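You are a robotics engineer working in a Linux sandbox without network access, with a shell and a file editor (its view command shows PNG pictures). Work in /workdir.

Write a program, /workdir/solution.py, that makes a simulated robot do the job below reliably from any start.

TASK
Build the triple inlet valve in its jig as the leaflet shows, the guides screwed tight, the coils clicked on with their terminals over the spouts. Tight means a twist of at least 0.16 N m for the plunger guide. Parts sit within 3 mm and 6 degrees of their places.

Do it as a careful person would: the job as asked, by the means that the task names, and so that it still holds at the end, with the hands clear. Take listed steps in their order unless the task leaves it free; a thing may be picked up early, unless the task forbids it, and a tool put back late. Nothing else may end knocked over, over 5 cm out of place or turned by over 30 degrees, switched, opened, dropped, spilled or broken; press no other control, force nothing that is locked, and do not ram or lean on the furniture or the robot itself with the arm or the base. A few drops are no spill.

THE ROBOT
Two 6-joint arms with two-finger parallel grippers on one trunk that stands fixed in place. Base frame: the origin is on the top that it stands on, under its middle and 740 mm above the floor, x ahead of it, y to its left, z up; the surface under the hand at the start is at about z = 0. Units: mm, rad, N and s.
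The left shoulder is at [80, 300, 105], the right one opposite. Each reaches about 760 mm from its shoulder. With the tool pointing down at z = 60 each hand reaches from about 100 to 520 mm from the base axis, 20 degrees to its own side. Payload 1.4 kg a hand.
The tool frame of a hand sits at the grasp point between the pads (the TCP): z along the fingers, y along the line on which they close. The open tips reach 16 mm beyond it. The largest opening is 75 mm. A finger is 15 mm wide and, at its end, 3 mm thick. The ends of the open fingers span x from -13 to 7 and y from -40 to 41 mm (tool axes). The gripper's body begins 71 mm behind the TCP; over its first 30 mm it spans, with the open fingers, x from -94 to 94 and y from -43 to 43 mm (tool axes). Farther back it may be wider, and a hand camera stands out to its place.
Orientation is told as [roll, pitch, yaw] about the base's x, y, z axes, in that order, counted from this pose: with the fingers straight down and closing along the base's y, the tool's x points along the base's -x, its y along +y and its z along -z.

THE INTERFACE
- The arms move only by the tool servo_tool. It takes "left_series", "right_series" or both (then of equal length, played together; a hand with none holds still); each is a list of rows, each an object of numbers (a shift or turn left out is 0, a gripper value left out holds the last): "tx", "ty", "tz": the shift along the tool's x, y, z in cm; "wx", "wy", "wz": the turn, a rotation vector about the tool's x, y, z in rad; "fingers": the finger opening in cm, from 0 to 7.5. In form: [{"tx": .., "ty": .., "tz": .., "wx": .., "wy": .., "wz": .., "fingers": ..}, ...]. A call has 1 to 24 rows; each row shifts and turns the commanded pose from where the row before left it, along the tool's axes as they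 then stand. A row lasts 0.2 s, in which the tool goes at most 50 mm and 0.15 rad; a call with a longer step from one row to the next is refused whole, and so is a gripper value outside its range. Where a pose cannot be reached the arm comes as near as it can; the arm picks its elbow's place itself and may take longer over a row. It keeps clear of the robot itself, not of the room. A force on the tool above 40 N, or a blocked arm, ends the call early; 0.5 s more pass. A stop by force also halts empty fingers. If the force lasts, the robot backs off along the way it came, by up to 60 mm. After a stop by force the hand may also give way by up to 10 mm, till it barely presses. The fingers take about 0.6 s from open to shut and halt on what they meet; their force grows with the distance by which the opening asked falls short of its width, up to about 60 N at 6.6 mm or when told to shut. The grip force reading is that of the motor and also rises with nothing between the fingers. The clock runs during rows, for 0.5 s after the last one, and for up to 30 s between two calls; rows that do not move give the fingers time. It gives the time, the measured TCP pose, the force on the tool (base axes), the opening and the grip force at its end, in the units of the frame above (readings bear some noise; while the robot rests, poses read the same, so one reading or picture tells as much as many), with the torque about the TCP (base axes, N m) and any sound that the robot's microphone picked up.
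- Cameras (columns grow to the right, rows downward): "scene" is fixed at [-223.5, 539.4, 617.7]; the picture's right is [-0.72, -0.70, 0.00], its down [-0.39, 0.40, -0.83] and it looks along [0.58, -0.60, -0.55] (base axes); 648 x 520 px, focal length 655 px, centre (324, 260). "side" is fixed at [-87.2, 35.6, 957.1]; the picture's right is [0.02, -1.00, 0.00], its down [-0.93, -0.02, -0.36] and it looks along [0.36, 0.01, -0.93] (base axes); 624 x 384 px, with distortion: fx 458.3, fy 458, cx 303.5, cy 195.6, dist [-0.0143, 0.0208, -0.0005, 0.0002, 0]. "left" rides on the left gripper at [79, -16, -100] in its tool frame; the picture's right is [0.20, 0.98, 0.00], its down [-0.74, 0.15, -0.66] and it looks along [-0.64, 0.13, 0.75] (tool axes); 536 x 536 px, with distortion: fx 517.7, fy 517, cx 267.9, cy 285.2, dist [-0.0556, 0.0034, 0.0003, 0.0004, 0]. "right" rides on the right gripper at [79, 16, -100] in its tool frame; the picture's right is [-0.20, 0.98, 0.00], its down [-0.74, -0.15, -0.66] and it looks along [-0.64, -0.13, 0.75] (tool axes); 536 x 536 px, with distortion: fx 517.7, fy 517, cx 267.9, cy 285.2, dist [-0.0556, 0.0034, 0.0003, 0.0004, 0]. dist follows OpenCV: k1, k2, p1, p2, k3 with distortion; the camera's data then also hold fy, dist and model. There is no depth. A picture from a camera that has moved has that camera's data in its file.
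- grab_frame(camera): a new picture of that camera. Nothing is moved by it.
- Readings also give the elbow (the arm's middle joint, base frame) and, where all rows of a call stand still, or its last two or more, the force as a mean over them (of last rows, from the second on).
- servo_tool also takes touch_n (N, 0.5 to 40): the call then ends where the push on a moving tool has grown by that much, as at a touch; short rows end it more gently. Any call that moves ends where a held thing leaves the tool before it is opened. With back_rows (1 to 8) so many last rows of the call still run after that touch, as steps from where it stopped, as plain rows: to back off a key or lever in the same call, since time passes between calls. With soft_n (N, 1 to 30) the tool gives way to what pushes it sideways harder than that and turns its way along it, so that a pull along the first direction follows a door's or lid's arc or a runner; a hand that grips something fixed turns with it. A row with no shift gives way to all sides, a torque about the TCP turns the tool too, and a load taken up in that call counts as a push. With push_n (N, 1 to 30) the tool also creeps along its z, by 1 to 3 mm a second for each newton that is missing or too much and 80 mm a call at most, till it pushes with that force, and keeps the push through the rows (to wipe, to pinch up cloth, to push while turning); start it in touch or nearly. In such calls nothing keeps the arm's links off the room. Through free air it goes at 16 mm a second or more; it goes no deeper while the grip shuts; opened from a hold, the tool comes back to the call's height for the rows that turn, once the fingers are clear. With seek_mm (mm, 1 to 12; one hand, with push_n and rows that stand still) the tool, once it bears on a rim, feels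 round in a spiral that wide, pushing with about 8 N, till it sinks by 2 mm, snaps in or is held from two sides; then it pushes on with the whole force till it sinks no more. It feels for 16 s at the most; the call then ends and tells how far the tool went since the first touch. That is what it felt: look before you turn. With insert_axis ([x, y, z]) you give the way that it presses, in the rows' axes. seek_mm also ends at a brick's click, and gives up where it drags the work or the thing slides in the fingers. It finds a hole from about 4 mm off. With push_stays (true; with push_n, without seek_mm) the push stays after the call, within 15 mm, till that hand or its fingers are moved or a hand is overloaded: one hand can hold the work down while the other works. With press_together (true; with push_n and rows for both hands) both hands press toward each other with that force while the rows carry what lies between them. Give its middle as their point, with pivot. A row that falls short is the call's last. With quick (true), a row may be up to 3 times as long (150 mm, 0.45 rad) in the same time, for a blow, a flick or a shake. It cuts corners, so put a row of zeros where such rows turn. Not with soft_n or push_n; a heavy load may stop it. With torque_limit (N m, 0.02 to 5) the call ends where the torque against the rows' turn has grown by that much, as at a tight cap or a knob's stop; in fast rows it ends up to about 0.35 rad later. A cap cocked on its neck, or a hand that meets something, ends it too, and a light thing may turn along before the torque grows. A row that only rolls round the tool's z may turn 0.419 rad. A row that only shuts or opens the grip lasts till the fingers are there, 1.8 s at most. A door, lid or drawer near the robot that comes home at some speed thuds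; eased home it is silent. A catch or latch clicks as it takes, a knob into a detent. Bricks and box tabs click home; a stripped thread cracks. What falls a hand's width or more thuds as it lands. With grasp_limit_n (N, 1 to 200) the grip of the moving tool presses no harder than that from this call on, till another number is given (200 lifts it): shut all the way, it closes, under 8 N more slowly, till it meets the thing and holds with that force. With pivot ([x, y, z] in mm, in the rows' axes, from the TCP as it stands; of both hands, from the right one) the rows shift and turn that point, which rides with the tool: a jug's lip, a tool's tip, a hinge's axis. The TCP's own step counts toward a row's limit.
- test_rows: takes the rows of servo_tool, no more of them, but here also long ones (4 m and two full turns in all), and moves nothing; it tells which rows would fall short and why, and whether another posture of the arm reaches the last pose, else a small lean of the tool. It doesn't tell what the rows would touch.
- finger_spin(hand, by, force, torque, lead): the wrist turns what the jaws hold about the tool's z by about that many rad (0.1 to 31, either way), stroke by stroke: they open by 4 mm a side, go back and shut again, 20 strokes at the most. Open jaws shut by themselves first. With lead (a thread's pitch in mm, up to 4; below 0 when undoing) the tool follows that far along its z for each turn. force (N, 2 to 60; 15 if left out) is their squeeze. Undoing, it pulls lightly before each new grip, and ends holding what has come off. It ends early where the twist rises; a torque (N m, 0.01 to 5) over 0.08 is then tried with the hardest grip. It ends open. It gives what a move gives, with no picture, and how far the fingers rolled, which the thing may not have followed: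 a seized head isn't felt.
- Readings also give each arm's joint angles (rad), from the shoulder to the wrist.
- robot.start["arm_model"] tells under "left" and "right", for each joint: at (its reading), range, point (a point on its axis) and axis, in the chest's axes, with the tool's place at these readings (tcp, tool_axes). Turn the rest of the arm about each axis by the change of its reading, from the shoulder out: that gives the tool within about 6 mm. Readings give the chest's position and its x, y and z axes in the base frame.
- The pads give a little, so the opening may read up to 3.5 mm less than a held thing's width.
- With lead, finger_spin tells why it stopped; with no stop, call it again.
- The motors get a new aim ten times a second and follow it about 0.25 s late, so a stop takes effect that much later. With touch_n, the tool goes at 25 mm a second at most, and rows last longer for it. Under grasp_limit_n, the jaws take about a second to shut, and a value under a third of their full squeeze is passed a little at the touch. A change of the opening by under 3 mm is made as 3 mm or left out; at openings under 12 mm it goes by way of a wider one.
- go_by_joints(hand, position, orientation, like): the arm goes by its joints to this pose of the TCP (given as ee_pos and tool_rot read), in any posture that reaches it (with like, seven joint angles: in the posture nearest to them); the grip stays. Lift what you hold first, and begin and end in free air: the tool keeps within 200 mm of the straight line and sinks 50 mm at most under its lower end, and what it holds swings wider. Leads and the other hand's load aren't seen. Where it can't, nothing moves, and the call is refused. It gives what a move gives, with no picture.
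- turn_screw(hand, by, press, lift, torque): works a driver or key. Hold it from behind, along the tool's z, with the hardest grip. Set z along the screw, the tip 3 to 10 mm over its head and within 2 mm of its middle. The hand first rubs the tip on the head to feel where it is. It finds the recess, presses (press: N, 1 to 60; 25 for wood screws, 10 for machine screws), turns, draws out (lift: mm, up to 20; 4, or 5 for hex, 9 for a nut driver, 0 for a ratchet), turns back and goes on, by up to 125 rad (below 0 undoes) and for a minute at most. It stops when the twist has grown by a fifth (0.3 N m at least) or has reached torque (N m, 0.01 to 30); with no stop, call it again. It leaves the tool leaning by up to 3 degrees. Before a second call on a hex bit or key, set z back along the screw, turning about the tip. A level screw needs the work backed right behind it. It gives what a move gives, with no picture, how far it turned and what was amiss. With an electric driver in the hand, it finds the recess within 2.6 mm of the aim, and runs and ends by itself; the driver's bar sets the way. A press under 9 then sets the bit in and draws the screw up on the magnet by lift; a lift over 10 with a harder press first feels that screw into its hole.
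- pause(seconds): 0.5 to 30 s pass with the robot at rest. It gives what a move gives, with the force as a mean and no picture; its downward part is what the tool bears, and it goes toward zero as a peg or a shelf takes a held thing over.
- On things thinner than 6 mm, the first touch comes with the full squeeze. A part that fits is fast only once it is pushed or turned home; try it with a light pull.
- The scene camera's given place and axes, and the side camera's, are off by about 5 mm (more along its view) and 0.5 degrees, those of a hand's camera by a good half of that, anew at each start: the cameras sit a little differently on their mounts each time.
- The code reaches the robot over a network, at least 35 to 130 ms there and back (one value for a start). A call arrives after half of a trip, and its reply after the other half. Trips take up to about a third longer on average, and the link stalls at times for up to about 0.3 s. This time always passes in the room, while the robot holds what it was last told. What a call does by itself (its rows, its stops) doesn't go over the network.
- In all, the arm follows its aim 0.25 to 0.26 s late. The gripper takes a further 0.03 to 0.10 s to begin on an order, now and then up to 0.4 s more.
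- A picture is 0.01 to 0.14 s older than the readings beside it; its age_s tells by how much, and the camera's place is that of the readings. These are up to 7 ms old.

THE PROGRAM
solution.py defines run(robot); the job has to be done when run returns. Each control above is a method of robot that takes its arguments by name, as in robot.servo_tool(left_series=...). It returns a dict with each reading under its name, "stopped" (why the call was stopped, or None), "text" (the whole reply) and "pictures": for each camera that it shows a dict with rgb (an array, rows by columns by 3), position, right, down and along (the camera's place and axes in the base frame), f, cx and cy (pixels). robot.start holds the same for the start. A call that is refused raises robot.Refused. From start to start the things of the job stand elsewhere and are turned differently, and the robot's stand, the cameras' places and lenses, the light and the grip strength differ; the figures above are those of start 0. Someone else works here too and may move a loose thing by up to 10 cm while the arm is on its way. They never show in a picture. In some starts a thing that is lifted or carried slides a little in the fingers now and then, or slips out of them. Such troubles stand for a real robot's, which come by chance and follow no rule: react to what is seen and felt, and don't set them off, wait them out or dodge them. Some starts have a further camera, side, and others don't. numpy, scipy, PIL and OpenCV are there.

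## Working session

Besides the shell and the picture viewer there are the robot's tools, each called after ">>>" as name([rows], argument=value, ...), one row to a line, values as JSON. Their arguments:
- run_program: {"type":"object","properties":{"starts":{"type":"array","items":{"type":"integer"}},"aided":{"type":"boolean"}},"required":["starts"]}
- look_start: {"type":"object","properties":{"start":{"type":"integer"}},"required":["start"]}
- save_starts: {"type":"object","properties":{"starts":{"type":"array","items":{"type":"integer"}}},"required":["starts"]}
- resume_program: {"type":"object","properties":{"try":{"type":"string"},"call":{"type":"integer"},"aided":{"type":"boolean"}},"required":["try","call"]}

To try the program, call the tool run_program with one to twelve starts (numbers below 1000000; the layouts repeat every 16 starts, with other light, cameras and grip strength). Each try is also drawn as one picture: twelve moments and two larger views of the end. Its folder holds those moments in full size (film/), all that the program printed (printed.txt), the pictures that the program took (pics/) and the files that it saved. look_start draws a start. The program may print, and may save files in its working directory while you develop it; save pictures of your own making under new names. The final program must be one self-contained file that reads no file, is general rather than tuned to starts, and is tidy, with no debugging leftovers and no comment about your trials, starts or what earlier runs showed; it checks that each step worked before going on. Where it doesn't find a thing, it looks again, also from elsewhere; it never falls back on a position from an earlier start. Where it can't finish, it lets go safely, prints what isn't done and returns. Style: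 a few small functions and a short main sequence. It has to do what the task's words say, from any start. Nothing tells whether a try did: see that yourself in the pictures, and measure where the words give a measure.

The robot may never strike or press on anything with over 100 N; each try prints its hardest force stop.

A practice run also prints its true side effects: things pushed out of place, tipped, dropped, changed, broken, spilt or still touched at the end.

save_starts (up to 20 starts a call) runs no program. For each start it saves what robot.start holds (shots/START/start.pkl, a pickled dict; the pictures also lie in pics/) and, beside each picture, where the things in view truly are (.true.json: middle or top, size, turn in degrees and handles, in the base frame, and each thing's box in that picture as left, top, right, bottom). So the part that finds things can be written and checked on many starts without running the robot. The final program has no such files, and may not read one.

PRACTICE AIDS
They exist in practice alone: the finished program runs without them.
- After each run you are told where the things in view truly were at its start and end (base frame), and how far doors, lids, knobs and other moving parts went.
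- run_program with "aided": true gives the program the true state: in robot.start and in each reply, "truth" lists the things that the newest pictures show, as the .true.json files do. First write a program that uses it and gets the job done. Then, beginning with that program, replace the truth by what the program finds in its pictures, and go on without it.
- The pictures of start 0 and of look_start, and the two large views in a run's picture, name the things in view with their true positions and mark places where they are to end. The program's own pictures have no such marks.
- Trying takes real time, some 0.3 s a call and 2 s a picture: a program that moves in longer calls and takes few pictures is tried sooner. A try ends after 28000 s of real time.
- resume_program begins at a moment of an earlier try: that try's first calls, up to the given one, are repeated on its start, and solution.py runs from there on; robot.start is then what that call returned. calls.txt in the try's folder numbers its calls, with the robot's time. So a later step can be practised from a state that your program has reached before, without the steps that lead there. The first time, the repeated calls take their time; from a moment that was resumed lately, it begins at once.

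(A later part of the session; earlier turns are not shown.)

```bash
cd /workdir && cat src/a_* src/b_* src/c_* src/d_*
```

```text
"""Builds the triple inlet valve in its jig.

The parts are found by colour and then measured by fitting their edges in the hand cameras'
pictures. Every such fit also corrects the model of the arm, so that the hand can be set
against the work to a fraction of a millimetre. Units: mm, rad, N.
"""
import collections
import contextlib
import itertools

import cv2
import numpy as np
from scipy.linalg import block_diag
from scipy.sparse.csgraph import dijkstra
from scipy.spatial import ConvexHull
from scipy.spatial.transform import Rotation

# ---------------------------------------------------------------- poses (4 x 4)

X, Y, Z = np.eye(3)
DEG = np.pi / 180
DOWN = np.diag([-1.0, 1.0, -1.0, 1.0])


class Trouble(Exception):
    """A step that did not work out."""


class Unreachable(Trouble):
    """A place that the arms cannot get to."""


class Missing(Trouble):
    """A part that no search has found."""


def pose(axes=np.eye(3), at=(0, 0, 0)):
    T = np.eye(4)
    T[:3, :3], T[:3, 3] = axes, at
    return T


def shift(x=0.0, y=0.0, z=0.0):
    return pose(at=(x, y, z))


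def turn(vector):
    return pose(cv2.Rodrigues(np.array(vector, float))[0])


def turns(axis, angles):
    """Turns about one of the coordinate axes, for an array of angles."""
    T = np.tile(np.eye(4), np.shape(angles) + (1, 1))
    i, j = (np.argmax(axis) + 1) % 3, (np.argmax(axis) + 2) % 3
    T[..., i, i] = T[..., j, j] = np.cos(angles)
    T[..., j, i], T[..., i, j] = np.sin(angles), -np.sin(angles)
    return T


def inv(T):
    return pose(T[:3, :3].T, -T[:3, :3].T @ T[:3, 3])


def apply(T, points):
    points = np.asarray(points, float)
    return points @ np.swapaxes(T[..., :3, :3], -1, -2) + (T[..., None, :3, 3] if points.ndim > 1 else T[..., :3, 3])


def step(six):
    """The pose of a shift and a rotation vector."""
    return shift(*six[:3]) @ turn(six[3:])


def as_step(T):
    return np.r_[T[:3, 3], Rotation.from_matrix(T[:3, :3]).as_rotvec()]


def norm(v):
    return np.linalg.norm(v, axis=-1)


def unit(v):
    return v / (norm(v)[..., None] + 1e-12)


def best(costs):
    return np.unravel_index(np.argmin(costs), costs.shape)


def yaw_of(T):
    return np.arctan2(T[1, 0], T[0, 0])


def level(T):
    """The pose that stands flat on the table under T."""
    return shift(*T[:2, 3]) @ turn(Z * yaw_of(T))


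def first(items):
    return items[0]


def spread(*sigmas):
    """Covariance of a pose from three sigmas in mm and three in degrees."""
    return np.diag(np.square(np.r_[sigmas[:3], np.radians(sigmas[3:])]))


def adjoint(T):
    """Carries a small step from the frame T into its parent frame."""
    R = T[:3, :3]
    return np.block([[R, np.cross(T[:3, 3], R.T).T], [np.zeros((3, 3)), R]])



# ---------------------------------------------------------------- solids

def along_line(a, b, gap):
    n = max(1, int(norm(b - a) / gap + 0.51))
    return a + np.outer((np.arange(n) + 0.5) / n, b - a), np.tile(unit(b - a), (n, 1))


class Block:
    """The convex hull of some corners; `lines` lists the pairs of them whose edges show."""

    def __init__(self, corners, lines=None):
        self.corners = np.array(corners, float)
        hull = ConvexHull(self.corners)
        self.planes = hull.equations
        self.lines = lines if lines is not None else [
            sorted(set(hull.simplices[i]) & set(hull.simplices[j])) for i, near in enumerate(hull.neighbors)
            for j in near if i < j and self.planes[i, :3] @ self.planes[j, :3] < 0.99]

    def edges(self, eye, gap):
        return [along_line(self.corners[a], self.corners[b], gap) for a, b in sorted(self.lines)]

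    def hides(self, points, rays):
        depth = points @ self.planes[:, :3].T + self.planes[:, 3] + 0.1
        rate = rays @ self.planes[:, :3].T + 1e-9
        cut = -depth / rate
        enter = np.where(rate < 0, cut, 0).max(1).clip(0)
        return enter < np.where(rate > 0, cut, 1e3).min(1)


class Lathe:
    """A turned solid from its (radius, height) outline; `rings` lists the corners that show."""

    def __init__(self, outline, rings=None):
        self.outline = np.array(outline, float)
        self.rings = [i for i in (range(len(outline)) if rings is None else rings) if outline[i][0] > 0]
        radius, (low, high) = self.outline[:, 0].max(), np.sort(self.outline[:, 1])[[0, -1]]
        self.corners = np.array([(r * np.cos(a), r * np.sin(a), z)
                                 for a in np.arange(10) * np.pi / 5 for r, z in outline if r > 0])
        self.middle, self.size = Z * (low + high) / 2, np.hypot(radius, (high - low) / 2)
        self.origin = np.array([-radius - 1, low - 1])
        cut = np.zeros((int((high - low + 2) * 10), int((radius + 1) * 20)), np.uint8)
        for side in (1, -1):
            cv2.fillPoly(cut, [np.int32((self.outline * (side, 1) - self.origin) * 10 + 0.5)], 1)
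        self.cut = cv2.erode(cut, np.ones((5, 5), np.uint8))

    def edges(self, eye, gap):
        found = []
        for r, z in self.outline[self.rings]:
            a = np.linspace(0, 2 * np.pi, max(8, int(6.283 * r / gap)), endpoint=False)
            found.append((np.c_[r * np.cos(a), r * np.sin(a), 0 * a + z], np.c_[-np.sin(a), np.cos(a), 0 * a]))
        for (r, z), (r2, z2) in zip(self.outline, self.outline[1:]):
            cosine = (r + (r - r2) / (z2 - z) * (z - eye[2])) / np.hypot(*eye[:2]) if z2 > z + 1 else 2
            for a in np.arctan2(eye[1], eye[0]) + np.arccos(cosine) * np.array([1, -1]) if abs(cosine) < 1 else ():
                out = np.array([np.cos(a), np.sin(a), 0])
                found.append(along_line(r * out + z * Z, r2 * out + z2 * Z, gap))
        return found

    def hides(self, points, rays):
        ahead = np.sum((self.middle - points) * rays, 1)
        near = (norm(points + ahead[:, None] * rays - self.middle) < self.size) & (ahead > -self.size)
        hidden = np.zeros(len(points), bool)
        if near.any():
            t = np.linspace((ahead[near] - self.size).clip(0.2), ahead[near] + self.size, 40, axis=1)
            P = points[near, None] + t[..., None] * rays[near, None]
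            cell = np.float32((np.dstack([np.hypot(P[..., 0], P[..., 1]), P[..., 2]]) - self.origin) * 10)
            hidden[near] = cv2.remap(self.cut, cell, None, cv2.INTER_NEAREST).any(1)
        return hidden


def box(xs, ys, zs):
    return Block(list(itertools.product(xs, ys, zs)))


def rod(radius, low, high, rings=None):
    return Lathe([(0, low), (radius, low), (radius, high), (0, high)], rings)


def model(*solids):
    """A model is a list of (solid, pose)."""
    return [(solid, np.eye(4)) for solid in solids]


def placed(T, parts):
    return [(solid, T @ at) for solid, at in parts]


def visible_edges(parts, eye, gap, screens=()):
    """Points on the edges of a model that are seen from `eye`, and the edges' directions there."""
    points, ways = [], []
    for solid, at in parts:
        for P, way in solid.edges(apply(np.linalg.inv(at), eye), gap):
            points.append(apply(at, P))
            ways.append(way @ at[:3, :3].T)
    points, ways = np.vstack(points), np.vstack(ways)
    shown = np.arange(len(points))
    for solid, at in [*parts, *screens]:
        back = np.linalg.inv(at)
        P = apply(back, points[shown])
        shown = shown[~solid.hides(P, unit(apply(back, eye) - P))]
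    return points, ways, shown


# ---------------------------------------------------------------- pictures and model fitting

class View:
    """A picture without its distortion, and its camera's pose."""

    def __init__(self, picture):
        self.K = np.array([[picture["f"], 0, picture["cx"]],
                           [0, picture.get("fy", picture["f"]), picture["cy"]], [0, 0, 1.0]])
        self.rgb = cv2.undistort(np.float32(picture["rgb"]), self.K, np.array(picture.get("dist", np.zeros(5))))
        axes = np.c_[picture["right"], picture["down"], picture["along"]]
        self.pose = pose(Rotation.from_matrix(axes).as_matrix(), picture["position"])
        smooth = cv2.GaussianBlur(self.rgb, (0, 0), 0.7)
        light = cv2.GaussianBlur(self.rgb.mean(2), (0, 0), 2.5)[..., None] + 40
        self.slopes = [cv2.Sobel(smooth, cv2.CV_32F, *d, scale=1 / 8) / light for d in ((1, 0), (0, 1))]
        self.screened = np.zeros(self.rgb.shape[:2], np.uint8)

    def project(self, points):
        """Pixels of points in the camera's frame."""
        return (points / points[..., 2:].clip(1))[..., :2] * np.diag(self.K)[:2] + self.K[:2, 2]

    def shows(self, pixels, margin=4):
        size = np.array(self.rgb.shape[1::-1])
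        column, row = np.int32(pixels.clip(0, size - 1)).T
        return ((pixels > margin) & (pixels < size - margin)).all(-1) & (self.screened[row, column] == 0).T

    def contrast(self, pixels, normals):
        """How much of an edge lies at the pixels, across the normals."""
        gx, gy = (cv2.remap(g, np.float32(pixels), None, cv2.INTER_LINEAR) for g in self.slopes)
        nx, ny = normals[:, 0, None, None], normals[:, 1, None, None]
        return np.sqrt(np.sum((gx * nx + gy * ny) ** 2 - (gy * nx - gx * ny) ** 2, 2).clip(0))

    def edge_peaks(self, pixels, normals, reach):
        """Offsets and strengths (0 to 1) of the edges met along each normal."""
        offsets = np.arange(-reach - 1, reach + 2.0)
        g = self.contrast(pixels[:, None] + offsets[:, None] * normals[:, None], normals)
        before, here, after = g[:, :-2], g[:, 1:-1], g[:, 2:]
        peak = (here > before) & (here >= after)
        fine = np.where(peak, (before - after) / (2 * (before + after - 2 * here) - 1e-9), 0)
        return offsets[1:-1] + fine, peak * here ** 2 / (here ** 2 + 0.04 ** 2)

    def outline(self, parts, T, screens=(), gap=5.0):
        """Edge points of a model at T (camera frame): points, pixels, normals, d(offset)/d(step)."""
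        eye = inv(T)[:3, 3]
        points, ways, shown = visible_edges(parts, eye, gap * np.linalg.norm(eye) / self.K[0, 0],
                                            placed(inv(T), screens))
        shown = shown[self.shows(self.project(apply(T, points[shown])))]
        return (points[shown], *self.linearise(points[shown], ways[shown], T))

    def linearise(self, points, ways, T):
        P = apply(T, points)
        pixels = self.project(P)
        way = unit(self.project(P + 0.01 * ways @ T[:3, :3].T) - pixels)
        normals = way[:, ::-1] * (1, -1)
        pull = np.c_[normals, -np.sum(normals * P[:, :2], 1) / P[:, 2]] * self.K[0, 0] / P[:, 2:] @ T[:3, :3]
        return pixels, normals, np.c_[pull, np.cross(points, pull)]


def match(offsets, strengths, expected, width):
    """For each edge point the offset that it is drawn to, and how strongly."""
    w = strengths * np.exp(-0.5 * ((offsets - expected[:, None]) / width) ** 2)
    total = w.sum(1)
    return np.sum(w * offsets, 1) / (total + 1e-9), total / (total + 0.3)


def refine(view, parts, start, prior, cov, screens=(), widths=(4, 2, 1, 1)):
    """Fits a model's pose (camera frame) to the edges. Returns pose, covariance and score."""
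    T, known = start, np.linalg.inv(cov)
    info, score = known, 0.0
    for width in widths:
        _, pixels, normals, J = view.outline(parts, T, screens)
        if len(pixels) < 12:
            return T, cov, 0.0
        offsets, strengths = view.edge_peaks(pixels, normals, int(3 * width + 2))
        off, delta = as_step(inv(prior) @ T), np.zeros(6)
        for _ in range(8):
            target, weight = match(offsets, strengths, J @ delta, width)
            A = J.T * weight / (2.0 * width) ** 2
            info = A @ J + known
            delta = np.linalg.solve(info, A @ target - known @ off)
        T = T @ step(delta)
        score = np.mean((strengths * np.exp(-0.5 * (offsets - (J @ delta)[:, None]) ** 2)).max(1))
    return T, np.linalg.inv(info), score


def slide(view, parts, T, reach, screens=()):
    """Slides a model's outline over the picture by up to `reach` pixels. Returns score and pose."""
    _, pixels, normals, _ = view.outline(parts, T, screens, gap=8.0)
    if len(pixels) < 12:
        return 0.0, T
    if not hasattr(view, "maps"):
        gx, gy = view.slopes
        view.maps = []
        for a in np.arange(12) * np.pi / 12:
            g = np.sum((gx * np.cos(a) + gy * np.sin(a)) ** 2 - 3 * (gy * np.cos(a) - gx * np.sin(a)) ** 2, 2).clip(0)
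            g = cv2.dilate(np.float32(g / (g + 0.04 ** 2) * (view.screened == 0)), np.ones((3, 3)))
            view.maps.append(np.pad(cv2.GaussianBlur(g, (0, 0), 1.3), 300))
    bins = np.round(np.arctan2(normals[:, 1], normals[:, 0]) * 12 / np.pi).astype(int) % 12
    reach = int(min(reach, 280))
    votes = sum(view.maps[b][v - reach:v + reach + 1:2, u - reach:u + reach + 1:2]
                for b, (u, v) in zip(bins, np.int32(pixels + 300.5))) / len(pixels)
    dv, du = 2 * np.array(np.unravel_index(votes.argmax(), votes.shape)) - reach
    centre = pixels.mean(0)
    rays = unit(np.c_[[centre, centre + (du, dv)], [1, 1]] @ np.linalg.inv(view.K).T)
    return votes.max(), turn(np.cross(*rays)) @ T

# ---------------------------------------------------------------- the things of the job

PITCH = 55.0
ALONG_X = turn(Y * 90 * DEG)
ALONG_Y = turn(X * -90 * DEG)


def jig_model():
    """The plate with its label, cradles, screws and pin; the spouts are to point along -x."""
    parts = model(box((-49.6, 49.6), (-99.4, 99.4), (0, 8)), box((-48, -36), (-50, 50), (7, 8.05)))
    for s in (1, -1):
        bar = [(75.8, 8), (87.8, 8), (87.8, 20), (78.3, 20), (75.8, 17.4)]
        parts += model(Block([(x, s * y, z) for x in (-28.8, 28.8) for y, z in bar]))
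        for t in (1, -1):
            cheek = [(16.8, 8), (28.8, 8), (28.8, 20), (19.3, 20), (16.8, 17.4)]
            parts += model(Block([(t * x, s * y, z) for y in (66.8, 75.8) for x, z in cheek]))
            parts += placed(shift(t * 41, s * 91), model(rod(4.05, 7, 8.2, [2])))
    return parts + placed(shift(-24, -27.5), model(rod(4.95, 8, 19.7)))


def rack_model():
    parts = model(box((-62.4, 62.4), (-17.8, 17.8), (0, 15.8)))
    return parts + [(rod(4, 15, 15.85, [2]), shift(x)) for x in (-40, 0, 40)]


def body_model():
    cup = model(Lathe([(0, 10.5), (14.9, 10.5), (14.9, 24.8), (14.4, 24.9), (14.4, 32.5), (13.2, 33), (11.86, 33),
                       (11.86, 26), (0, 26)], [2, 6]))
    spout = model(Lathe([(0, 14), (5.35, 14), (5.35, 31.5), (6.2, 31.5), (4.85, 39.1), (0, 39.1)], [3, 4]))
    parts = model(box((-15.8, 15.8), (-75, 75), (0, 10.5)))
    for y in (-PITCH, 0, PITCH):
        parts += placed(shift(0, y), cup) + placed(shift(0, y, 7) @ inv(ALONG_X), spout)
    parts += placed(shift(0, 27.5, 13.3) @ ALONG_X, model(rod(12.5, 9.5, 35.7, [2]), rod(9, 35, 35.8, [2])))
    return parts + placed(shift(0, 0, 13.2) @ ALONG_Y, model(rod(9, -PITCH, PITCH, [])))


def diaphragm_model():
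    return model(Lathe([(0, 1.6), (11.1, 1.6), (11.1, 3.3), (9.1, 3.3), (9.1, 4.45), (6, 4.45), (6, 18.8), (4.75, 19.2),
                        (3.4, 18.3), (3.4, 10), (0, 10)], [1, 2, 4, 5, 6, 7]))


def plunger_model():
    """The lower end is black."""
    return model(Lathe([(0, 0), (2.3, 0), (3.15, 0.9), (3.15, 29.1), (2.3, 30.1), (0, 30.1)], [2, 3, 4]))


def guide_model():
    return model(Lathe([(0, 25), (7.5, 25), (7.5, 9.1), (16, 9.1), (16, 0), (17.9, 0), (18.5, 13.7), (10.25, 13.7),
                        (10.25, 24.1), (6, 24.1), (6, 49.4), (4.4, 51.1), (0, 51.1)], [2, 4, 5, 6, 7, 8, 10, 11]))


def coil_model():
    """The terminals point along -x."""
    parts = model(*(box((-12.4, 12.4), (-14.4, 14.4), zs) for zs in ((0, 0.6), (23.1, 23.6))),
                  rod(6.4, 23, 23.65, [2]), rod(13.1, 0.6, 23.1, [1]), box((-18.9, -10), (-7.8, 7.8), (9.3, 20.4)))
    for s in (1, -1):
        parts += model(box((-8.45, 8.45), (s * 13.4, s * 14.4), (0.6, 23.1)),
                       box((-27.1, -18.9), (s * 3.6, s * 4.4), (11.8, 17.5)))
    return parts


def leaflet_model():
    return model(Block([(x, y, z) for y in (-210, 210) for x, z in ((-96, 0), (96, 0), (0, 265))]))


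FINGER = [(7.3, 0, 16), (7.3, 2.85, 16), (-4.65, 0, 16), (-4.65, 2.85, 16),
          (7.55, 0.8, -10.9), (7.55, 7.4, -10.9), (-28.3, 0.8, -10.9), (-28.3, 3, -10.9),
          (8, 3, -48), (7.9, 22.4, -48), (-58.8, 2.85, -48), (-58.8, 10, -48),
          (8, 3, -68), (8, 30, -68), (-94, 3, -68), (-94, 12, -68)]
FINGERS = {side: model(*(Block(np.array(FINGER[i:i + 8]) * (1, side, 1), lines) for i, lines in
                         ((0, [(0, 1), (0, 2), (1, 5), (2, 6)]), (4, [(1, 5), (2, 6)]), (8, [])))) for side in (1, -1)}


def fingers_model(opening):
    return [part for side in (1, -1) for part in placed(shift(0, side * opening / 2), FINGERS[side])]


Grip = collections.namedtuple("Grip", "width squeeze holds bother margin")


def grips(width, squeeze, tips, middle, yaws, leans, bother=0.0):
    """Tool poses that hold the point `middle` of a part, with the lowest fingertip at the height `tips`."""
    holds = []
    for yaw, lean in itertools.product(np.radians(yaws), np.radians(leans)):
        beyond = (middle[2] - tips - 6 * abs(np.sin(lean))) / np.cos(lean)
        holds.append(shift(*middle) @ turn(Z * yaw) @ DOWN @ turn(Y * lean) @ shift(-0.5, 0, beyond - 16))
    return Grip(width, squeeze, np.array(holds), bother, min(2.5, tips - 2))


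def planes_round(corners):
    return np.unique(ConvexHull(corners).equations.round(3), axis=0)


def outside(planes, points):
    return (points @ planes[:, :3].T + planes[:, 3]).max(-1)


class Kind:
    """What is known of a sort of thing: its shape, and the grips that suit it, the usual one first."""

    def __init__(self, name, parts, *grips, is_round=False):
        self.name, self.parts, self.grips, self.is_round = name, parts, grips, is_round
        self.holds = [(grip, hold) for grip in grips for hold in grip.holds]
        self.upright, self.rests = self, [self]
        self.spins = turns(Z, np.radians(np.arange(0, 360, 15 if is_round else 360)))
        pieces = [apply(at, solid.corners) for solid, at in parts]
        corners = np.vstack(pieces)
        self.corners, self.planes = corners[ConvexHull(corners).vertices], planes_round(corners)
        self.skin = np.vstack([self.corners, *(along_line(a, b, 20)[0] for a, b in
                                               itertools.combinations(pieces[0], 2) if norm(a - b) > 100)])
        self.pieces = [planes_round(piece) for piece in pieces]
        self.middle = (corners.min(0) + corners.max(0)) / 2
        self.size, self.height = norm(corners - self.middle).max(), corners[:, 2].max()

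    def lying(self, tilt, along, height, *grips, spin=0):
        """Adds a way of lying: tipped toward x, with the point `along` its axis at this height over the origin."""
        lie = shift(z=height) @ turn(Y * tilt * DEG) @ turn(Z * spin * DEG) @ shift(z=-along)
        kind = Kind(self.name, placed(lie, self.parts), *grips)
        kind.upright, kind.lie = self, lie
        self.rests.append(kind)
        return kind


LEANS = (0, 10, -10, 20, -20, 30, -30, 40, -40)
JIG = Kind("jig", jig_model())
RACK = Kind("rack", rack_model())
LEAFLET = Kind("leaflet", leaflet_model())
BODY = Kind("valve body", body_model(), grips(29, 35, 24.5, 30 * Z, range(0, 360, 30), LEANS))
DIAPHRAGM = Kind("diaphragm", diaphragm_model(), grips(12, 3, 10.5, 15.5 * Z, [0], (*LEANS, 47, -47)), is_round=True)
PLUNGER = Kind("plunger", plunger_model(), grips(6, 20, 17, 24 * Z, [0], LEANS), is_round=True)
GUIDE = Kind("plunger guide", guide_model(), grips(20.5, 35, 16.5, 21.5 * Z, [0], LEANS), is_round=True)
COIL = Kind("coil", coil_model(), grips(28.8, 55, 8, 16 * Z, (0, 180), (*LEANS, 25, -25)),
            grips(40, 10, 9, (-7, 0, 15), (90, 270), LEANS, 8))
STEEP = (*LEANS, 35, -35, 44, -44)
LYING_GUIDE = GUIDE.lying(109, 7, 20, grips(37, 25, 12, 20 * Z, (0, 180), STEEP),
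                          grips(12, 25, 5, (30, 0, 10), [0], (0, 10, 20, 30, 40), 8))
LYING_PLUNGER = PLUNGER.lying(90, 16, 3.15, grips(6, 20, 0.4, 3.15 * Z, (0, 180), (*STEEP, 48, -48)))
DIAPHRAGM.lying(108, 11, 8.1, grips(12, 3, 3, 8.1 * Z, (0, 180), STEEP))
COIL.lying(90, 12, 13.1, grips(28.8, 40, 5, 13 * Z, (0, 180), STEEP))
COIL.lying(90, 12, 14.4, grips(40, 10, 6, (0, -7, 14.4), (0, 180), STEEP), spin=90)
COIL.lying(90, 12, 14.4, grips(40, 10, 6, (0, 7, 14.4), (0, 180), STEEP), spin=-90)
```

```bash
cd /workdir && cat src/e_* src/f_* src/g_*
```

```text
# ---------------------------------------------------------------- arm geometry

class Chain:
    """An arm's links. Angles: swing, shoulder, elbow and wrist pitch (downward), wrist tilt, roll."""
    AXES = np.array([Z, Y, Y, Y, Z, X])

    def __init__(self, start, hand):
        told, used = start["arm_model"][hand], [0, 1, 3, 4, 5, 6]
        chest = pose(np.transpose(start["chest axes"]), start["chest position"])
        points, axes = apply(chest, told["point"])[used], np.array(told["axis"])[used] @ chest[:3, :3].T
        tool = chest @ pose(Rotation.from_matrix(np.transpose(told["tool_axes"])).as_matrix(), told["tcp"])
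        wrist = points[5] + axes[5] * (axes[5] @ (points[4] - points[5]))
        self.base = np.r_[points[0, :2], points[1, 2]]
        self.lengths = np.r_[0, norm(np.diff([self.base, *points[1:4], wrist], axis=0)), 0]
        self.tool = pose(np.c_[-Z, Y, X]) @ shift(*-apply(inv(tool), wrist))
        q = self.solve(tool)
        senses = np.sign(np.sum(self.joints(q)[1] * axes, 1))[:, None]
        self.low, self.high = np.sort(q[:, None] + senses * (told["range"] - np.c_[told["at"]])[used]).T

    def frames(self, q):
        """The frames of the six links and of the tool, for an array of postures."""
        found = [shift(*self.base)]
        for length, axis, angles in zip(self.lengths, self.AXES, np.moveaxis(q, -1, 0)):
            found.append(found[-1] @ shift(length) @ turns(axis, angles))
        return found[1:] + [found[-1] @ self.tool]

    def joints(self, q):
        """A point on each joint's axis, and its direction."""
        links = np.array(self.frames(q)[:6])
        return links[:, :3, 3], np.einsum("jab,jb->ja", links[:, :3, :3], self.AXES)

    def jacobian(self, q):
        """The tool's step, in its own frame, for a turn of each joint."""
        tool, (points, axes) = self.frames(q)[-1], self.joints(q)
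        return np.c_[np.cross(axes, tool[:3, 3] - points) @ tool[:3, :3], axes @ tool[:3, :3]].T

    def solve(self, tools):
        """The postures that give these tool poses; an elbow angle of 0 means out of reach."""
        flange = tools @ inv(self.tool)
        x, y, z = np.moveaxis(flange[..., :3, 3] - self.base, -1, 0)
        _, offset, upper, fore, hand, _ = self.lengths
        swing = np.arctan2(y, x)
        R = turns(Z, -swing) @ flange
        pitch = np.arctan2(-R[..., 2, 0], R[..., 0, 0])
        out, down = np.hypot(x, y) - offset - hand * np.cos(pitch), -z - hand * np.sin(pitch)
        elbow = np.arccos(np.clip((out ** 2 + down ** 2 - upper ** 2 - fore ** 2) / (2 * upper * fore), -1, 1))
        shoulder = np.arctan2(down, out) - np.arctan2(fore * np.sin(elbow), upper + fore * np.cos(elbow))
        return np.stack([swing, shoulder, elbow, pitch - shoulder - elbow, np.arcsin(R[..., 1, 0].clip(-1, 1)),
                         np.arctan2(-R[..., 1, 2], R[..., 1, 1])], -1)

    def leeway(self, q):
        """How far the postures are from the joints' limits, a straight elbow and a wrist over the base."""
        _, offset, upper, fore, hand, _ = self.lengths
        out = offset + np.cos(np.cumsum(q[..., 1:4], -1)) @ (upper, fore, hand)
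        return np.min([(q - self.low).min(-1), (self.high - q).min(-1), q[..., 2] / 2 - 0.15, out / 300 - 0.25], 0)


# ---------------------------------------------------------------- what is known, and how well

class Belief:
    """One Kalman filter over the errors of the arms' models and of the things' poses."""

    def __init__(self):
        self.cov, self.owners = np.zeros((0, 0)), []

    def add(self, owner, cov):
        owner.slot = np.arange(len(cov)) + len(self.cov)
        self.cov = block_diag(self.cov, cov)
        self.owners.append(owner)

    def fade(self, slot, kept, cov):
        """Keeps only a share of what was learnt of some errors; they tend to the covariance `cov`."""
        kept = np.broadcast_to(kept, len(slot))
        self.cov[slot] *= kept[:, None]
        self.cov[:, slot] *= kept
        self.cov[np.ix_(slot, slot)] += cov * (1 - np.outer(kept, kept))

    def learn(self, H, before, after, change):
        """A pose that depends on the errors by H, of covariance `before`, was measured."""
        gain = self.cov @ H.T @ np.linalg.inv(before)
        self.cov -= gain @ (before - after) @ gain.T
        self.cov = (self.cov + self.cov.T) / 2
        for owner in self.owners:
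            owner.correct(gain[owner.slot] @ change)

    def pin(self, owner):
        """Takes a pose as exact from now on, so that all else is known relative to it."""
        H = np.eye(len(self.cov))[owner.slot]
        self.learn(H, H @ self.cov @ H.T, 1e-10 * np.eye(6), np.zeros(6))


# ---------------------------------------------------------------- the arms

BAND = np.array([4.5, 14, 13, 8, 8, 8]) / 1000
PLAY = np.radians([0.15, 0, 0, 0, 0.12, 0.08])
SCATTER = np.array([1.8, 2.6, 2.6, 2.0, 2.0, 2.2]) / 1000
SUBSETS = np.array(list(itertools.product((0, 1), repeat=6))[1:])
DRIFT = np.diag(np.radians([0.1, 0.07, 0.07, 0.12, 0.12, 0.15]) ** 2)


def rows_between(a, b):
    move = as_step(inv(a) @ b)
    n = int(max(norm(move[:3]) / 48, norm(move[3:]) / 0.145)) + 1
    shifts = [turn(-move[3:] * i / n)[:3, :3] @ move[:3] / (10 * n) for i in range(n)]
    return [dict(zip(("tx", "ty", "tz", "wx", "wy", "wz"), np.r_[s, move[3:] / n].tolist())) for s in shifts]


class Arm:
    """An arm, with a model of how its true pose differs from its readings."""

    def __init__(self, robot, hand, belief):
        self.robot, self.hand, self.belief, self.chain = robot, hand, belief, Chain(robot.start, hand)
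        self.errors = np.zeros((5, 6))
        self.offset, self.sag, self.drift, self.stand, self.flange = self.errors
        self.sag[3:5] = 0.42 * DEG
        belief.add(self, block_diag(np.eye(6) * (2.2 * DEG) ** 2, np.eye(6) * (0.2 * DEG) ** 2, DRIFT,
                                    spread(5, 5, 5, 1.5, 1.5, 1.5), spread(1.5, 1.5, 1.5, 0.6, 0.6, 0.6)))
        self.play, self.lead = np.zeros(6), np.outer((-0.8, 0.8), BAND)
        self.q = self.load = self.grip = None
        self.read(robot.start)
        self.command, self.snapped, self.shunned = self.told, False, []
        self.mount = inv(self.told) @ View(robot.start["pictures"][hand]).pose

    def correct(self, change):
        self.errors += change.reshape(5, 6)

    def read(self, reply):
        axes = Rotation.from_euler("xyz", reply[self.hand + "_tool_rot"]).as_matrix()
        self.told = pose(axes, reply[self.hand + "_ee_pos"]) @ DOWN
        self.opening, self.reply = reply[self.hand + "_width"], reply
        self.pass_through(self.chain.solve(self.told))

    def pass_through(self, q):
        moved, self.q = (0 * q if self.q is None else q - self.q), q
        self.play = np.clip(self.play - moved, -PLAY, PLAY)
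        kept = np.exp(-abs(moved) / 0.08 - norm(moved) / 0.5)
        self.drift *= kept
        self.belief.fade(self.slot[12:18], kept, DRIFT)

    def torques(self, q):
        """What the hand's weight puts on the joints (N m)."""
        points, axes = self.chain.joints(q)
        return -0.011 * np.cross(axes, apply(self.chain.frames(q)[-1], (-44, 0, -105)) - points)[:, 2]

    def slack(self, q):
        """True angles less read ones."""
        return self.offset + self.sag * self.torques(q) + self.drift + self.play

    def frames(self, q):
        """The true frames of links and tool at the readings q."""
        found = [step(self.stand) @ T for T in self.chain.frames(q + self.slack(self.q))]
        return found[:-1] + [found[-1] @ step(self.flange)]

    @property
    def tool(self):
        return self.frames(self.q)[-1]

    def solve(self, tools):
        """The readings at which the tool truly has these poses."""
        return self.chain.solve(inv(step(self.stand)) @ tools @ inv(step(self.flange))) - self.slack(self.q)

    def sensitivity(self):
        """The tool's step for a change of each of the errors."""
        J = self.chain.jacobian(self.q + self.slack(self.q))
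        return np.c_[J, J * self.torques(self.q), J, adjoint(inv(self.tool)), np.eye(6)]

    def call(self, control, **arguments):
        """Runs a control; tells whether it ran to its end."""
        self.read(getattr(self.robot, control)(**arguments))
        self.snapped |= "snap" in self.reply["text"]
        whole = not self.reply["stopped"] and "out of reach" not in self.reply["text"]
        if not whole:
            self.command = self.told
        return whole

    def send(self, postures, then=(), **options):
        """Commands the postures one after the other, and then some plain rows."""
        poses = [self.command, *self.chain.frames(np.array(postures))[-1]]
        rows, self.command = [row for a, b in zip(poses, poses[1:]) for row in rows_between(a, b)] + [*then], poses[-1]
        return all(self.call("servo_tool", **{self.hand + "_series": rows[i:i + 24]}, **options)
                   for i in range(0, len(rows), 24))

    def led(self, ways):
        """What a command has to run ahead of joints that move these ways, for their friction."""
        return np.where(ways > 0, self.lead[1], np.where(ways < 0, self.lead[0], self.lead.mean(0)))

    def learn_lead(self, ways):
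        lag = (self.chain.solve(self.command) - self.q).clip(-2.5 * BAND, 2.5 * BAND)
        self.lead += 0.3 * (lag - self.lead) * [ways < 0, ways > 0]

    def follow(self, path, pace=32.0, free=True, **options):
        """Goes through the postures, by at most `pace` mm a row, easing in and out."""
        corners = np.array([self.q, *path])
        fine = np.vstack([np.linspace(a, b, 20, endpoint=False) for a, b in zip(corners, corners[1:])] + [path[-1]])
        places = self.chain.frames(fine)[-1][:, :3, 3]
        way = np.r_[0, np.cumsum(np.maximum(norm(np.diff(places, axis=0)), 290 * norm(np.diff(fine, axis=0))) + 1e-9)]
        n = int(way[-1] / pace) + 3
        marks = np.cumsum(np.minimum(np.arange(1, n + 1), np.arange(n, 0, -1)).clip(max=3))
        postures = np.transpose([np.interp(marks / marks[-1] * way[-1], way, angles) for angles in fine.T])
        moves = np.diff([self.q, *postures], axis=0)
        ways = moves * (abs(moves).sum(0) > 0.003)
        for q in postures[:-1] if free else ():
            self.pass_through(q)
        commands = postures + self.led(ways)
        whole = self.send([*commands, commands[-1]], **options)
        if whole and free:
            self.learn_lead(ways[-1])
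        return whole

    def glide(self, goal, pace=12.0, free=True):
        """Moves the tool straight to a pose."""
        start, move = self.tool, as_step(inv(self.tool) @ goal)
        path = self.solve(np.array([start @ step(move * share) for share in np.linspace(0.25, 1, 4)]))
        if self.chain.leeway(path).min() < -0.025 or not self.follow(path, pace, free):
            raise Trouble("the hand could not go where it should")

    def settle(self, goal, across=0.5, along=1.0, point=(0, 0, 16), tries=8):
        """Nudges the fewest joints till a point of the tool is within these distances of its goal."""
        scale = np.array([across, across, along, 1.0 * DEG, 1.0 * DEG, 1.2 * DEG])
        kick = np.full(6, 0.4)
        for _ in range(tries):
            weigh = adjoint(shift(*-apply(self.tool, point)) @ self.tool) / scale[:, None]
            error, J = weigh @ as_step(inv(self.tool) @ goal), weigh @ self.chain.jacobian(self.q)
            if max(norm(error[:2]), *abs(error[2:])) < 1:
                break
            moves = np.linalg.pinv(J * SUBSETS[:, None]) @ error * SUBSETS
            move = moves[np.argmin(norm(moves @ J.T - error) ** 2 + SUBSETS @ (norm(J.T) * SCATTER) ** 2)]
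            ways, before = np.sign(move), self.q
            aim = before + move + ways * (PLAY + ways * self.play) + self.led(ways)
            if not self.send([aim + ways * kick * BAND, aim, aim]):
                break
            self.learn_lead(ways)
            stuck = (self.q - before) * ways < np.minimum(abs(move) / 2, 0.002)
            kick = np.where(stuck, kick + 0.5, 0.4)

    def set_fingers(self, opening, squeeze=None):
        """Opens or shuts the fingers, with the joints unloaded so that they do not creep meanwhile."""
        self.send([self.q + self.led(0)] * 2, [{"fingers": opening / 10}, {"tx": 0.0}],
                  **({"grasp_limit_n": squeeze} if squeeze else {}))


# ---------------------------------------------------------------- the work cell and the room in it

def beads(a, b, radius, gap=None):
    """Spheres (x, y, z, radius) along a line."""
    centres = np.linspace(a, b, int(np.ceil(norm(np.subtract(a, b)) / (gap or radius))) + 1)
    return np.c_[centres, np.full(len(centres), radius)]


def moved(T, spheres):
    centres = apply(T, spheres[:, :3])
    return np.concatenate([centres, np.broadcast_to(spheres[:, 3:], centres.shape[:-1] + (1,))], -1)


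def gaps_between(spheres, others):
    """For each row of `spheres` its least distance from `others` (one set, or one for each row)."""
    a, b = spheres[..., :3], others[..., :3]
    squares = (a ** 2).sum(-1)[..., None] + (b ** 2).sum(-1)[..., None, :] - 2 * a @ np.swapaxes(b, -1, -2)
    return (np.sqrt(squares.clip(0)) - spheres[..., 3:] - others[..., None, :, 3]).min((-1, -2))


def hand_spheres(arm, opening):
    camera = arm.mount[:3, 3] + (2, 0, -3)
    found = [beads((-44, 0, -112), (-44, 0, -130), 31), beads((-15, 0, -115), camera, 13), beads(camera, camera, 17)]
    found += [beads((x, -30, -84), (x, 30, -84), 14, 25) for x in (-80, -56, -32, -8)]
    for z, back, radius in ((14.3, -6, 1.7), (8, -11.5, 2.2), (0, -18.5, 3), (-11, -28, 4), (-24, -39, 6.5),
                            (-42, -54, 10), (-66, -94, 10)):
        for y in (radius + opening / 2, -radius - opening / 2):
            found.append(beads((back + radius, y, z), (8 - radius, y, z), radius, 2.4 * radius + 2))
    return np.vstack(found)


LINKS = (beads((0, 0, -70), (15, 0, 0), 49), beads((45, 0, 0), (264, 0, 0), 40),
         np.vstack([beads((0, 0, 0), (55, 0, 50), 52), beads((100, 0, 45), (252, 0, 0), 38)]),
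         beads((10, 0, 30), (74, 0, 42), 38), beads((0, 0, 0), (20, 0, 0), 33))
POLE = np.vstack([beads((0, 0, 15), (0, 0, 40), 62), beads((0, 0, 75), (0, 0, 75), 48),
                  beads((-12, 0, 120), (-190, 0, 560), 30)])


def trunk(cell):
    """The pole and the arms' feet, as widely as the robot itself keeps clear of them."""
    return np.vstack([POLE, *(beads((x - 9, y - 80, 30), (x - 9, y + 80, 30), 30) for x, y, _ in
                              (arm.chain.base for arm in cell.arms))])


def link_spheres(frames):
    return [moved(T, spheres) for T, spheres in zip(frames, LINKS)]


def folded(arm, swing):
    """A tightly folded posture, swung outward, with the hand above everything on the table."""
    return np.array([swing * np.sign(arm.chain.base[1]), -2.05, 2.0, 1.35, 0, 0])


def parked(arm):
    """The posture in which an arm leaves the most room to the other one."""
    return folded(arm, 50 * DEG) + (0, 0.38, -0.33, 0.1, 0, 0)


class Thing:
    """A thing and its pose: in the room, or in the tool's frame while an arm holds it."""

    def __init__(self, kind, at, cov, belief):
        self.kind, self.pose, self.source, self.belief = kind, at, at, belief
        self.holder, self.done = None, False
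        belief.add(self, cov)

    def correct(self, change):
        self.pose = self.pose @ step(change)

    def put(self, at, cov):
        self.pose = at
        self.belief.fade(self.slot, 0.0, cov)

    @property
    def world(self):
        return self.holder.tool @ self.pose if self.holder else self.pose

    @property
    def squashed(self):
        return self.kind.upright is DIAPHRAGM and self.holder is not None

    @property
    def parts(self):
        """The thing's model; rubber is squashed between the fingers."""
        if not self.squashed:
            return self.kind.parts
        squash, across = np.eye(4), self.pose[1, :3]
        squash[:3, :3] -= np.outer(across, across) * np.clip(1 - (self.holder.opening + 0.4) / 12, 0, 0.6)
        return placed(squash, self.kind.parts)

    @property
    def stirs(self):
        """How the thing may have moved since its last picture: covariances, and how much better each has to fit."""
        if self.holder:
            to_thing, down = adjoint(inv(self.pose) @ shift(z=10)), np.r_[self.world[2, :3], 0, 0, 0]
            usual, pivoted = (to_thing @ cov @ to_thing.T for cov in
                              (spread(0.15, 0.08, 0.25, 0.15, 0.5, 0.3), spread(1.2, 0.6, 2, 1.2, 10, 2.4)))
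            return [(usual, 1), (3 * usual + 25 * np.outer(down, down), 1.15), (pivoted, 1.4)]
        usual = spread(0.4, 0.4, 0.03, 0.05, 0.05, 0.3) * bool(self.kind.grips)
        return [(usual, 1), (64 * usual, 1.15)][:1 + (usual.any() and self.kind is not PLUNGER)]

    @property
    def middle(self):
        return apply(self.world, self.kind.middle)

    def distance(self, points):
        """How far points lie outside the thing, at the least."""
        points = apply(inv(self.world), np.atleast_2d(points))
        gaps = outside(self.kind.planes, points)
        near = gaps < 20
        gaps[near] = np.maximum(gaps[near], np.min([outside(planes, points[near]) for planes in self.kind.pieces], 0))
        return gaps


UNKNOWN_HEIGHT = 35.0  # kept free over the table while parts are unaccounted for
STRAY_HEIGHT = 16.0  # kept free on every journey, as someone may have moved a part


class Cell:
    """The robot and everything that is known around it."""

    def __init__(self, robot):
        self.robot, self.belief, self.things = robot, Belief(), []
        self.arms = [Arm(robot, hand, self.belief) for hand in ("left", "right")]
        self.lost, self.hints, self.failures = [], [], []
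        self.floor, self.margins, self.dice = UNKNOWN_HEIGHT, 1.0, np.random.default_rng(0)

    def add(self, kind, at, cov):
        self.things.append(Thing(kind, at, cov, self.belief))
        return self.things[-1]

    def all(self, *kinds):
        return [thing for thing in self.things if thing.kind in kinds]

    def lose(self, thing):
        """Notes that a thing has to be looked for, near where it was last."""
        self.things.remove(thing)
        self.lost.append((thing.kind.upright, thing.middle * (1, 1, 0)))

    def other(self, arm):
        return self.arms[arm is self.arms[0]]

    def bounds(self):
        """The corners of the space that is taken to be free of walls."""
        places = np.array([(0, -470, 0), (570, 470, 0)] + [t.middle for t in self.things if t.kind.grips])
        return np.r_[places.min(0)[:2] - (400, 135), self.floor], places.max(0) + (120, 135, 1000)


def clearance(cell, arm, q, opening, without=(), floor=0.0):
    """The least distance of the arm and its load from all else, for an array of postures."""
    frames, other = arm.frames(q), cell.other(arm)
    hand = hand_spheres(arm, opening)
    if arm.load and arm.load not in without:
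        hand = np.vstack([hand, np.pad(apply(arm.load.pose, arm.load.kind.skin), ((0, 0), (0, 1)))])
    as_read, hand, links = moved(arm.chain.frames(q)[-1], hand), moved(frames[-1], hand), link_spheres(frames)
    spheres = np.concatenate([hand, *links[1:]], 1)
    resting = other.frames(parked(other))
    fixed = np.vstack([POLE, *link_spheres(resting), moved(resting[-1], hand_spheres(other, 75)[::3] + (0, 0, 0, 10))])
    low, high = cell.bounds()
    low[2] = max(low[2], floor)
    least = np.min([gaps_between(spheres, fixed), gaps_between(hand, np.concatenate(links[:2], 1)),
                    gaps_between(as_read, trunk(cell)),
                    (np.minimum(spheres[..., :3] - low, high - spheres[..., :3]) - spheres[..., 3:]).min((1, 2))], 0)
    owner, spheres = np.repeat(np.arange(len(q)), spheres.shape[1]), spheres.reshape(-1, 4)
    for thing in cell.things:
        if not thing.holder and thing not in without:
            near = np.flatnonzero(spheres[:, 2] - spheres[:, 3] < thing.middle[2] + thing.kind.size + 30)
            near = near[norm(spheres[near, :3] - thing.middle) - spheres[near, 3] < thing.kind.size + 30]
            gaps = thing.distance(spheres[near, :3]) - spheres[near, 3] - 8 * (thing.kind is LEAFLET)
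            np.minimum.at(least, owner[near], gaps)
    return least


def pose_costs(cell, arm, tools, opening, rise=0.0, without=(), margin=2.5):
    """How awkward each tool pose is, with the way up from it; infinite where it cannot be taken."""
    flat = tools.reshape(-1, 4, 4)
    q = np.array([arm.solve(shift(z=z) @ flat) for z in ((0, rise / 2, rise) if rise else (0,))])
    leeway, room = arm.chain.leeway(q).min(0), np.zeros(len(flat))
    able = np.flatnonzero(leeway > 0.03)
    for some in np.array_split(able, len(able) // 300 + 1) if len(able) else ():
        room[some] = np.min([clearance(cell, arm, row[some], opening, without) for row in q], 0)
    costs = (((0.22 - leeway).clip(0) / 0.1) ** 2 + ((margin + 9 - room).clip(0) / 3) ** 2
             + 12 * (1 + flat[:, 2, 2]) + 0.15 * q[0, :, 5] ** 2
             + sum(25 * np.exp(-(norm(q - posture).min(0) / 0.4) ** 2) for posture in arm.shunned))
    return np.where(room > margin, costs, np.inf).reshape(tools.shape[:-2])


def find_path(cell, arm, goal):
    """Postures that lead to the goal well clear of everything, from a lazily checked road map."""
    if arm.chain.leeway(goal) < -0.02:
        raise Unreachable("a place is out of the arm's reach")
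    ends = np.array([arm.q, goal])
    cramped = clearance(cell, arm, ends, arm.opening, floor=STRAY_HEIGHT) - 3

    def roomy(q):
        wanted = np.min(cramped + 55 * norm(q[:, None, :5] - ends[:, :5]), 1).clip(max=4 + 20 * cell.margins)
        leeway = min(arm.chain.leeway(ends).min() - 0.01, 0.02)
        return (clearance(cell, arm, q, arm.opening, floor=STRAY_HEIGHT) > wanted) & (arm.chain.leeway(q) > leeway)

    for count, scatter in ((0, 0), (60, 0.15), (150, 0.35), (250, 0.7)):
        nodes = arm.q + cell.dice.uniform(-0.4, 1.4, (count, 1)).clip(0, 1) * (goal - arm.q)
        nodes += scatter * (cell.dice.normal(size=(count, 6)) - (0, 0.6, 0.3, 0, 0, 0))
        nodes = np.vstack([ends, nodes[roomy(nodes)] if count else nodes])
        lengths, checked = norm(nodes[:, None] - nodes) + 0.3, set()
        for _ in range(250):
            before = dijkstra(lengths, indices=1, return_predecessors=True)[1]
            if before[0] < 0:
                break
            route = [0]
            while route[-1] != 1:
                route.append(before[route[-1]])
            for a, b in zip(route, route[1:]):
                if (a, b) not in checked and not roomy(np.linspace(*nodes[[a, b]], int(lengths[a, b] / 0.04))).all():
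                    lengths[a, b] = lengths[b, a] = 0
                    break
                checked.add((a, b))
            else:
                return nodes[route[1:]]
    raise Unreachable("no free way for the arm")


def travel(cell, arm, goal):
    """Takes an arm to a posture, with the other one parked."""
    other = cell.other(arm)
    for mover, posture in ((other, parked(other)), (arm, goal)):
        if norm(mover.q - posture) > (0.15 if mover is other else 0.01):
            for q in find_path(cell, mover, posture):
                if not mover.follow([q]):
                    raise Trouble("the arm was stopped on its way")
```

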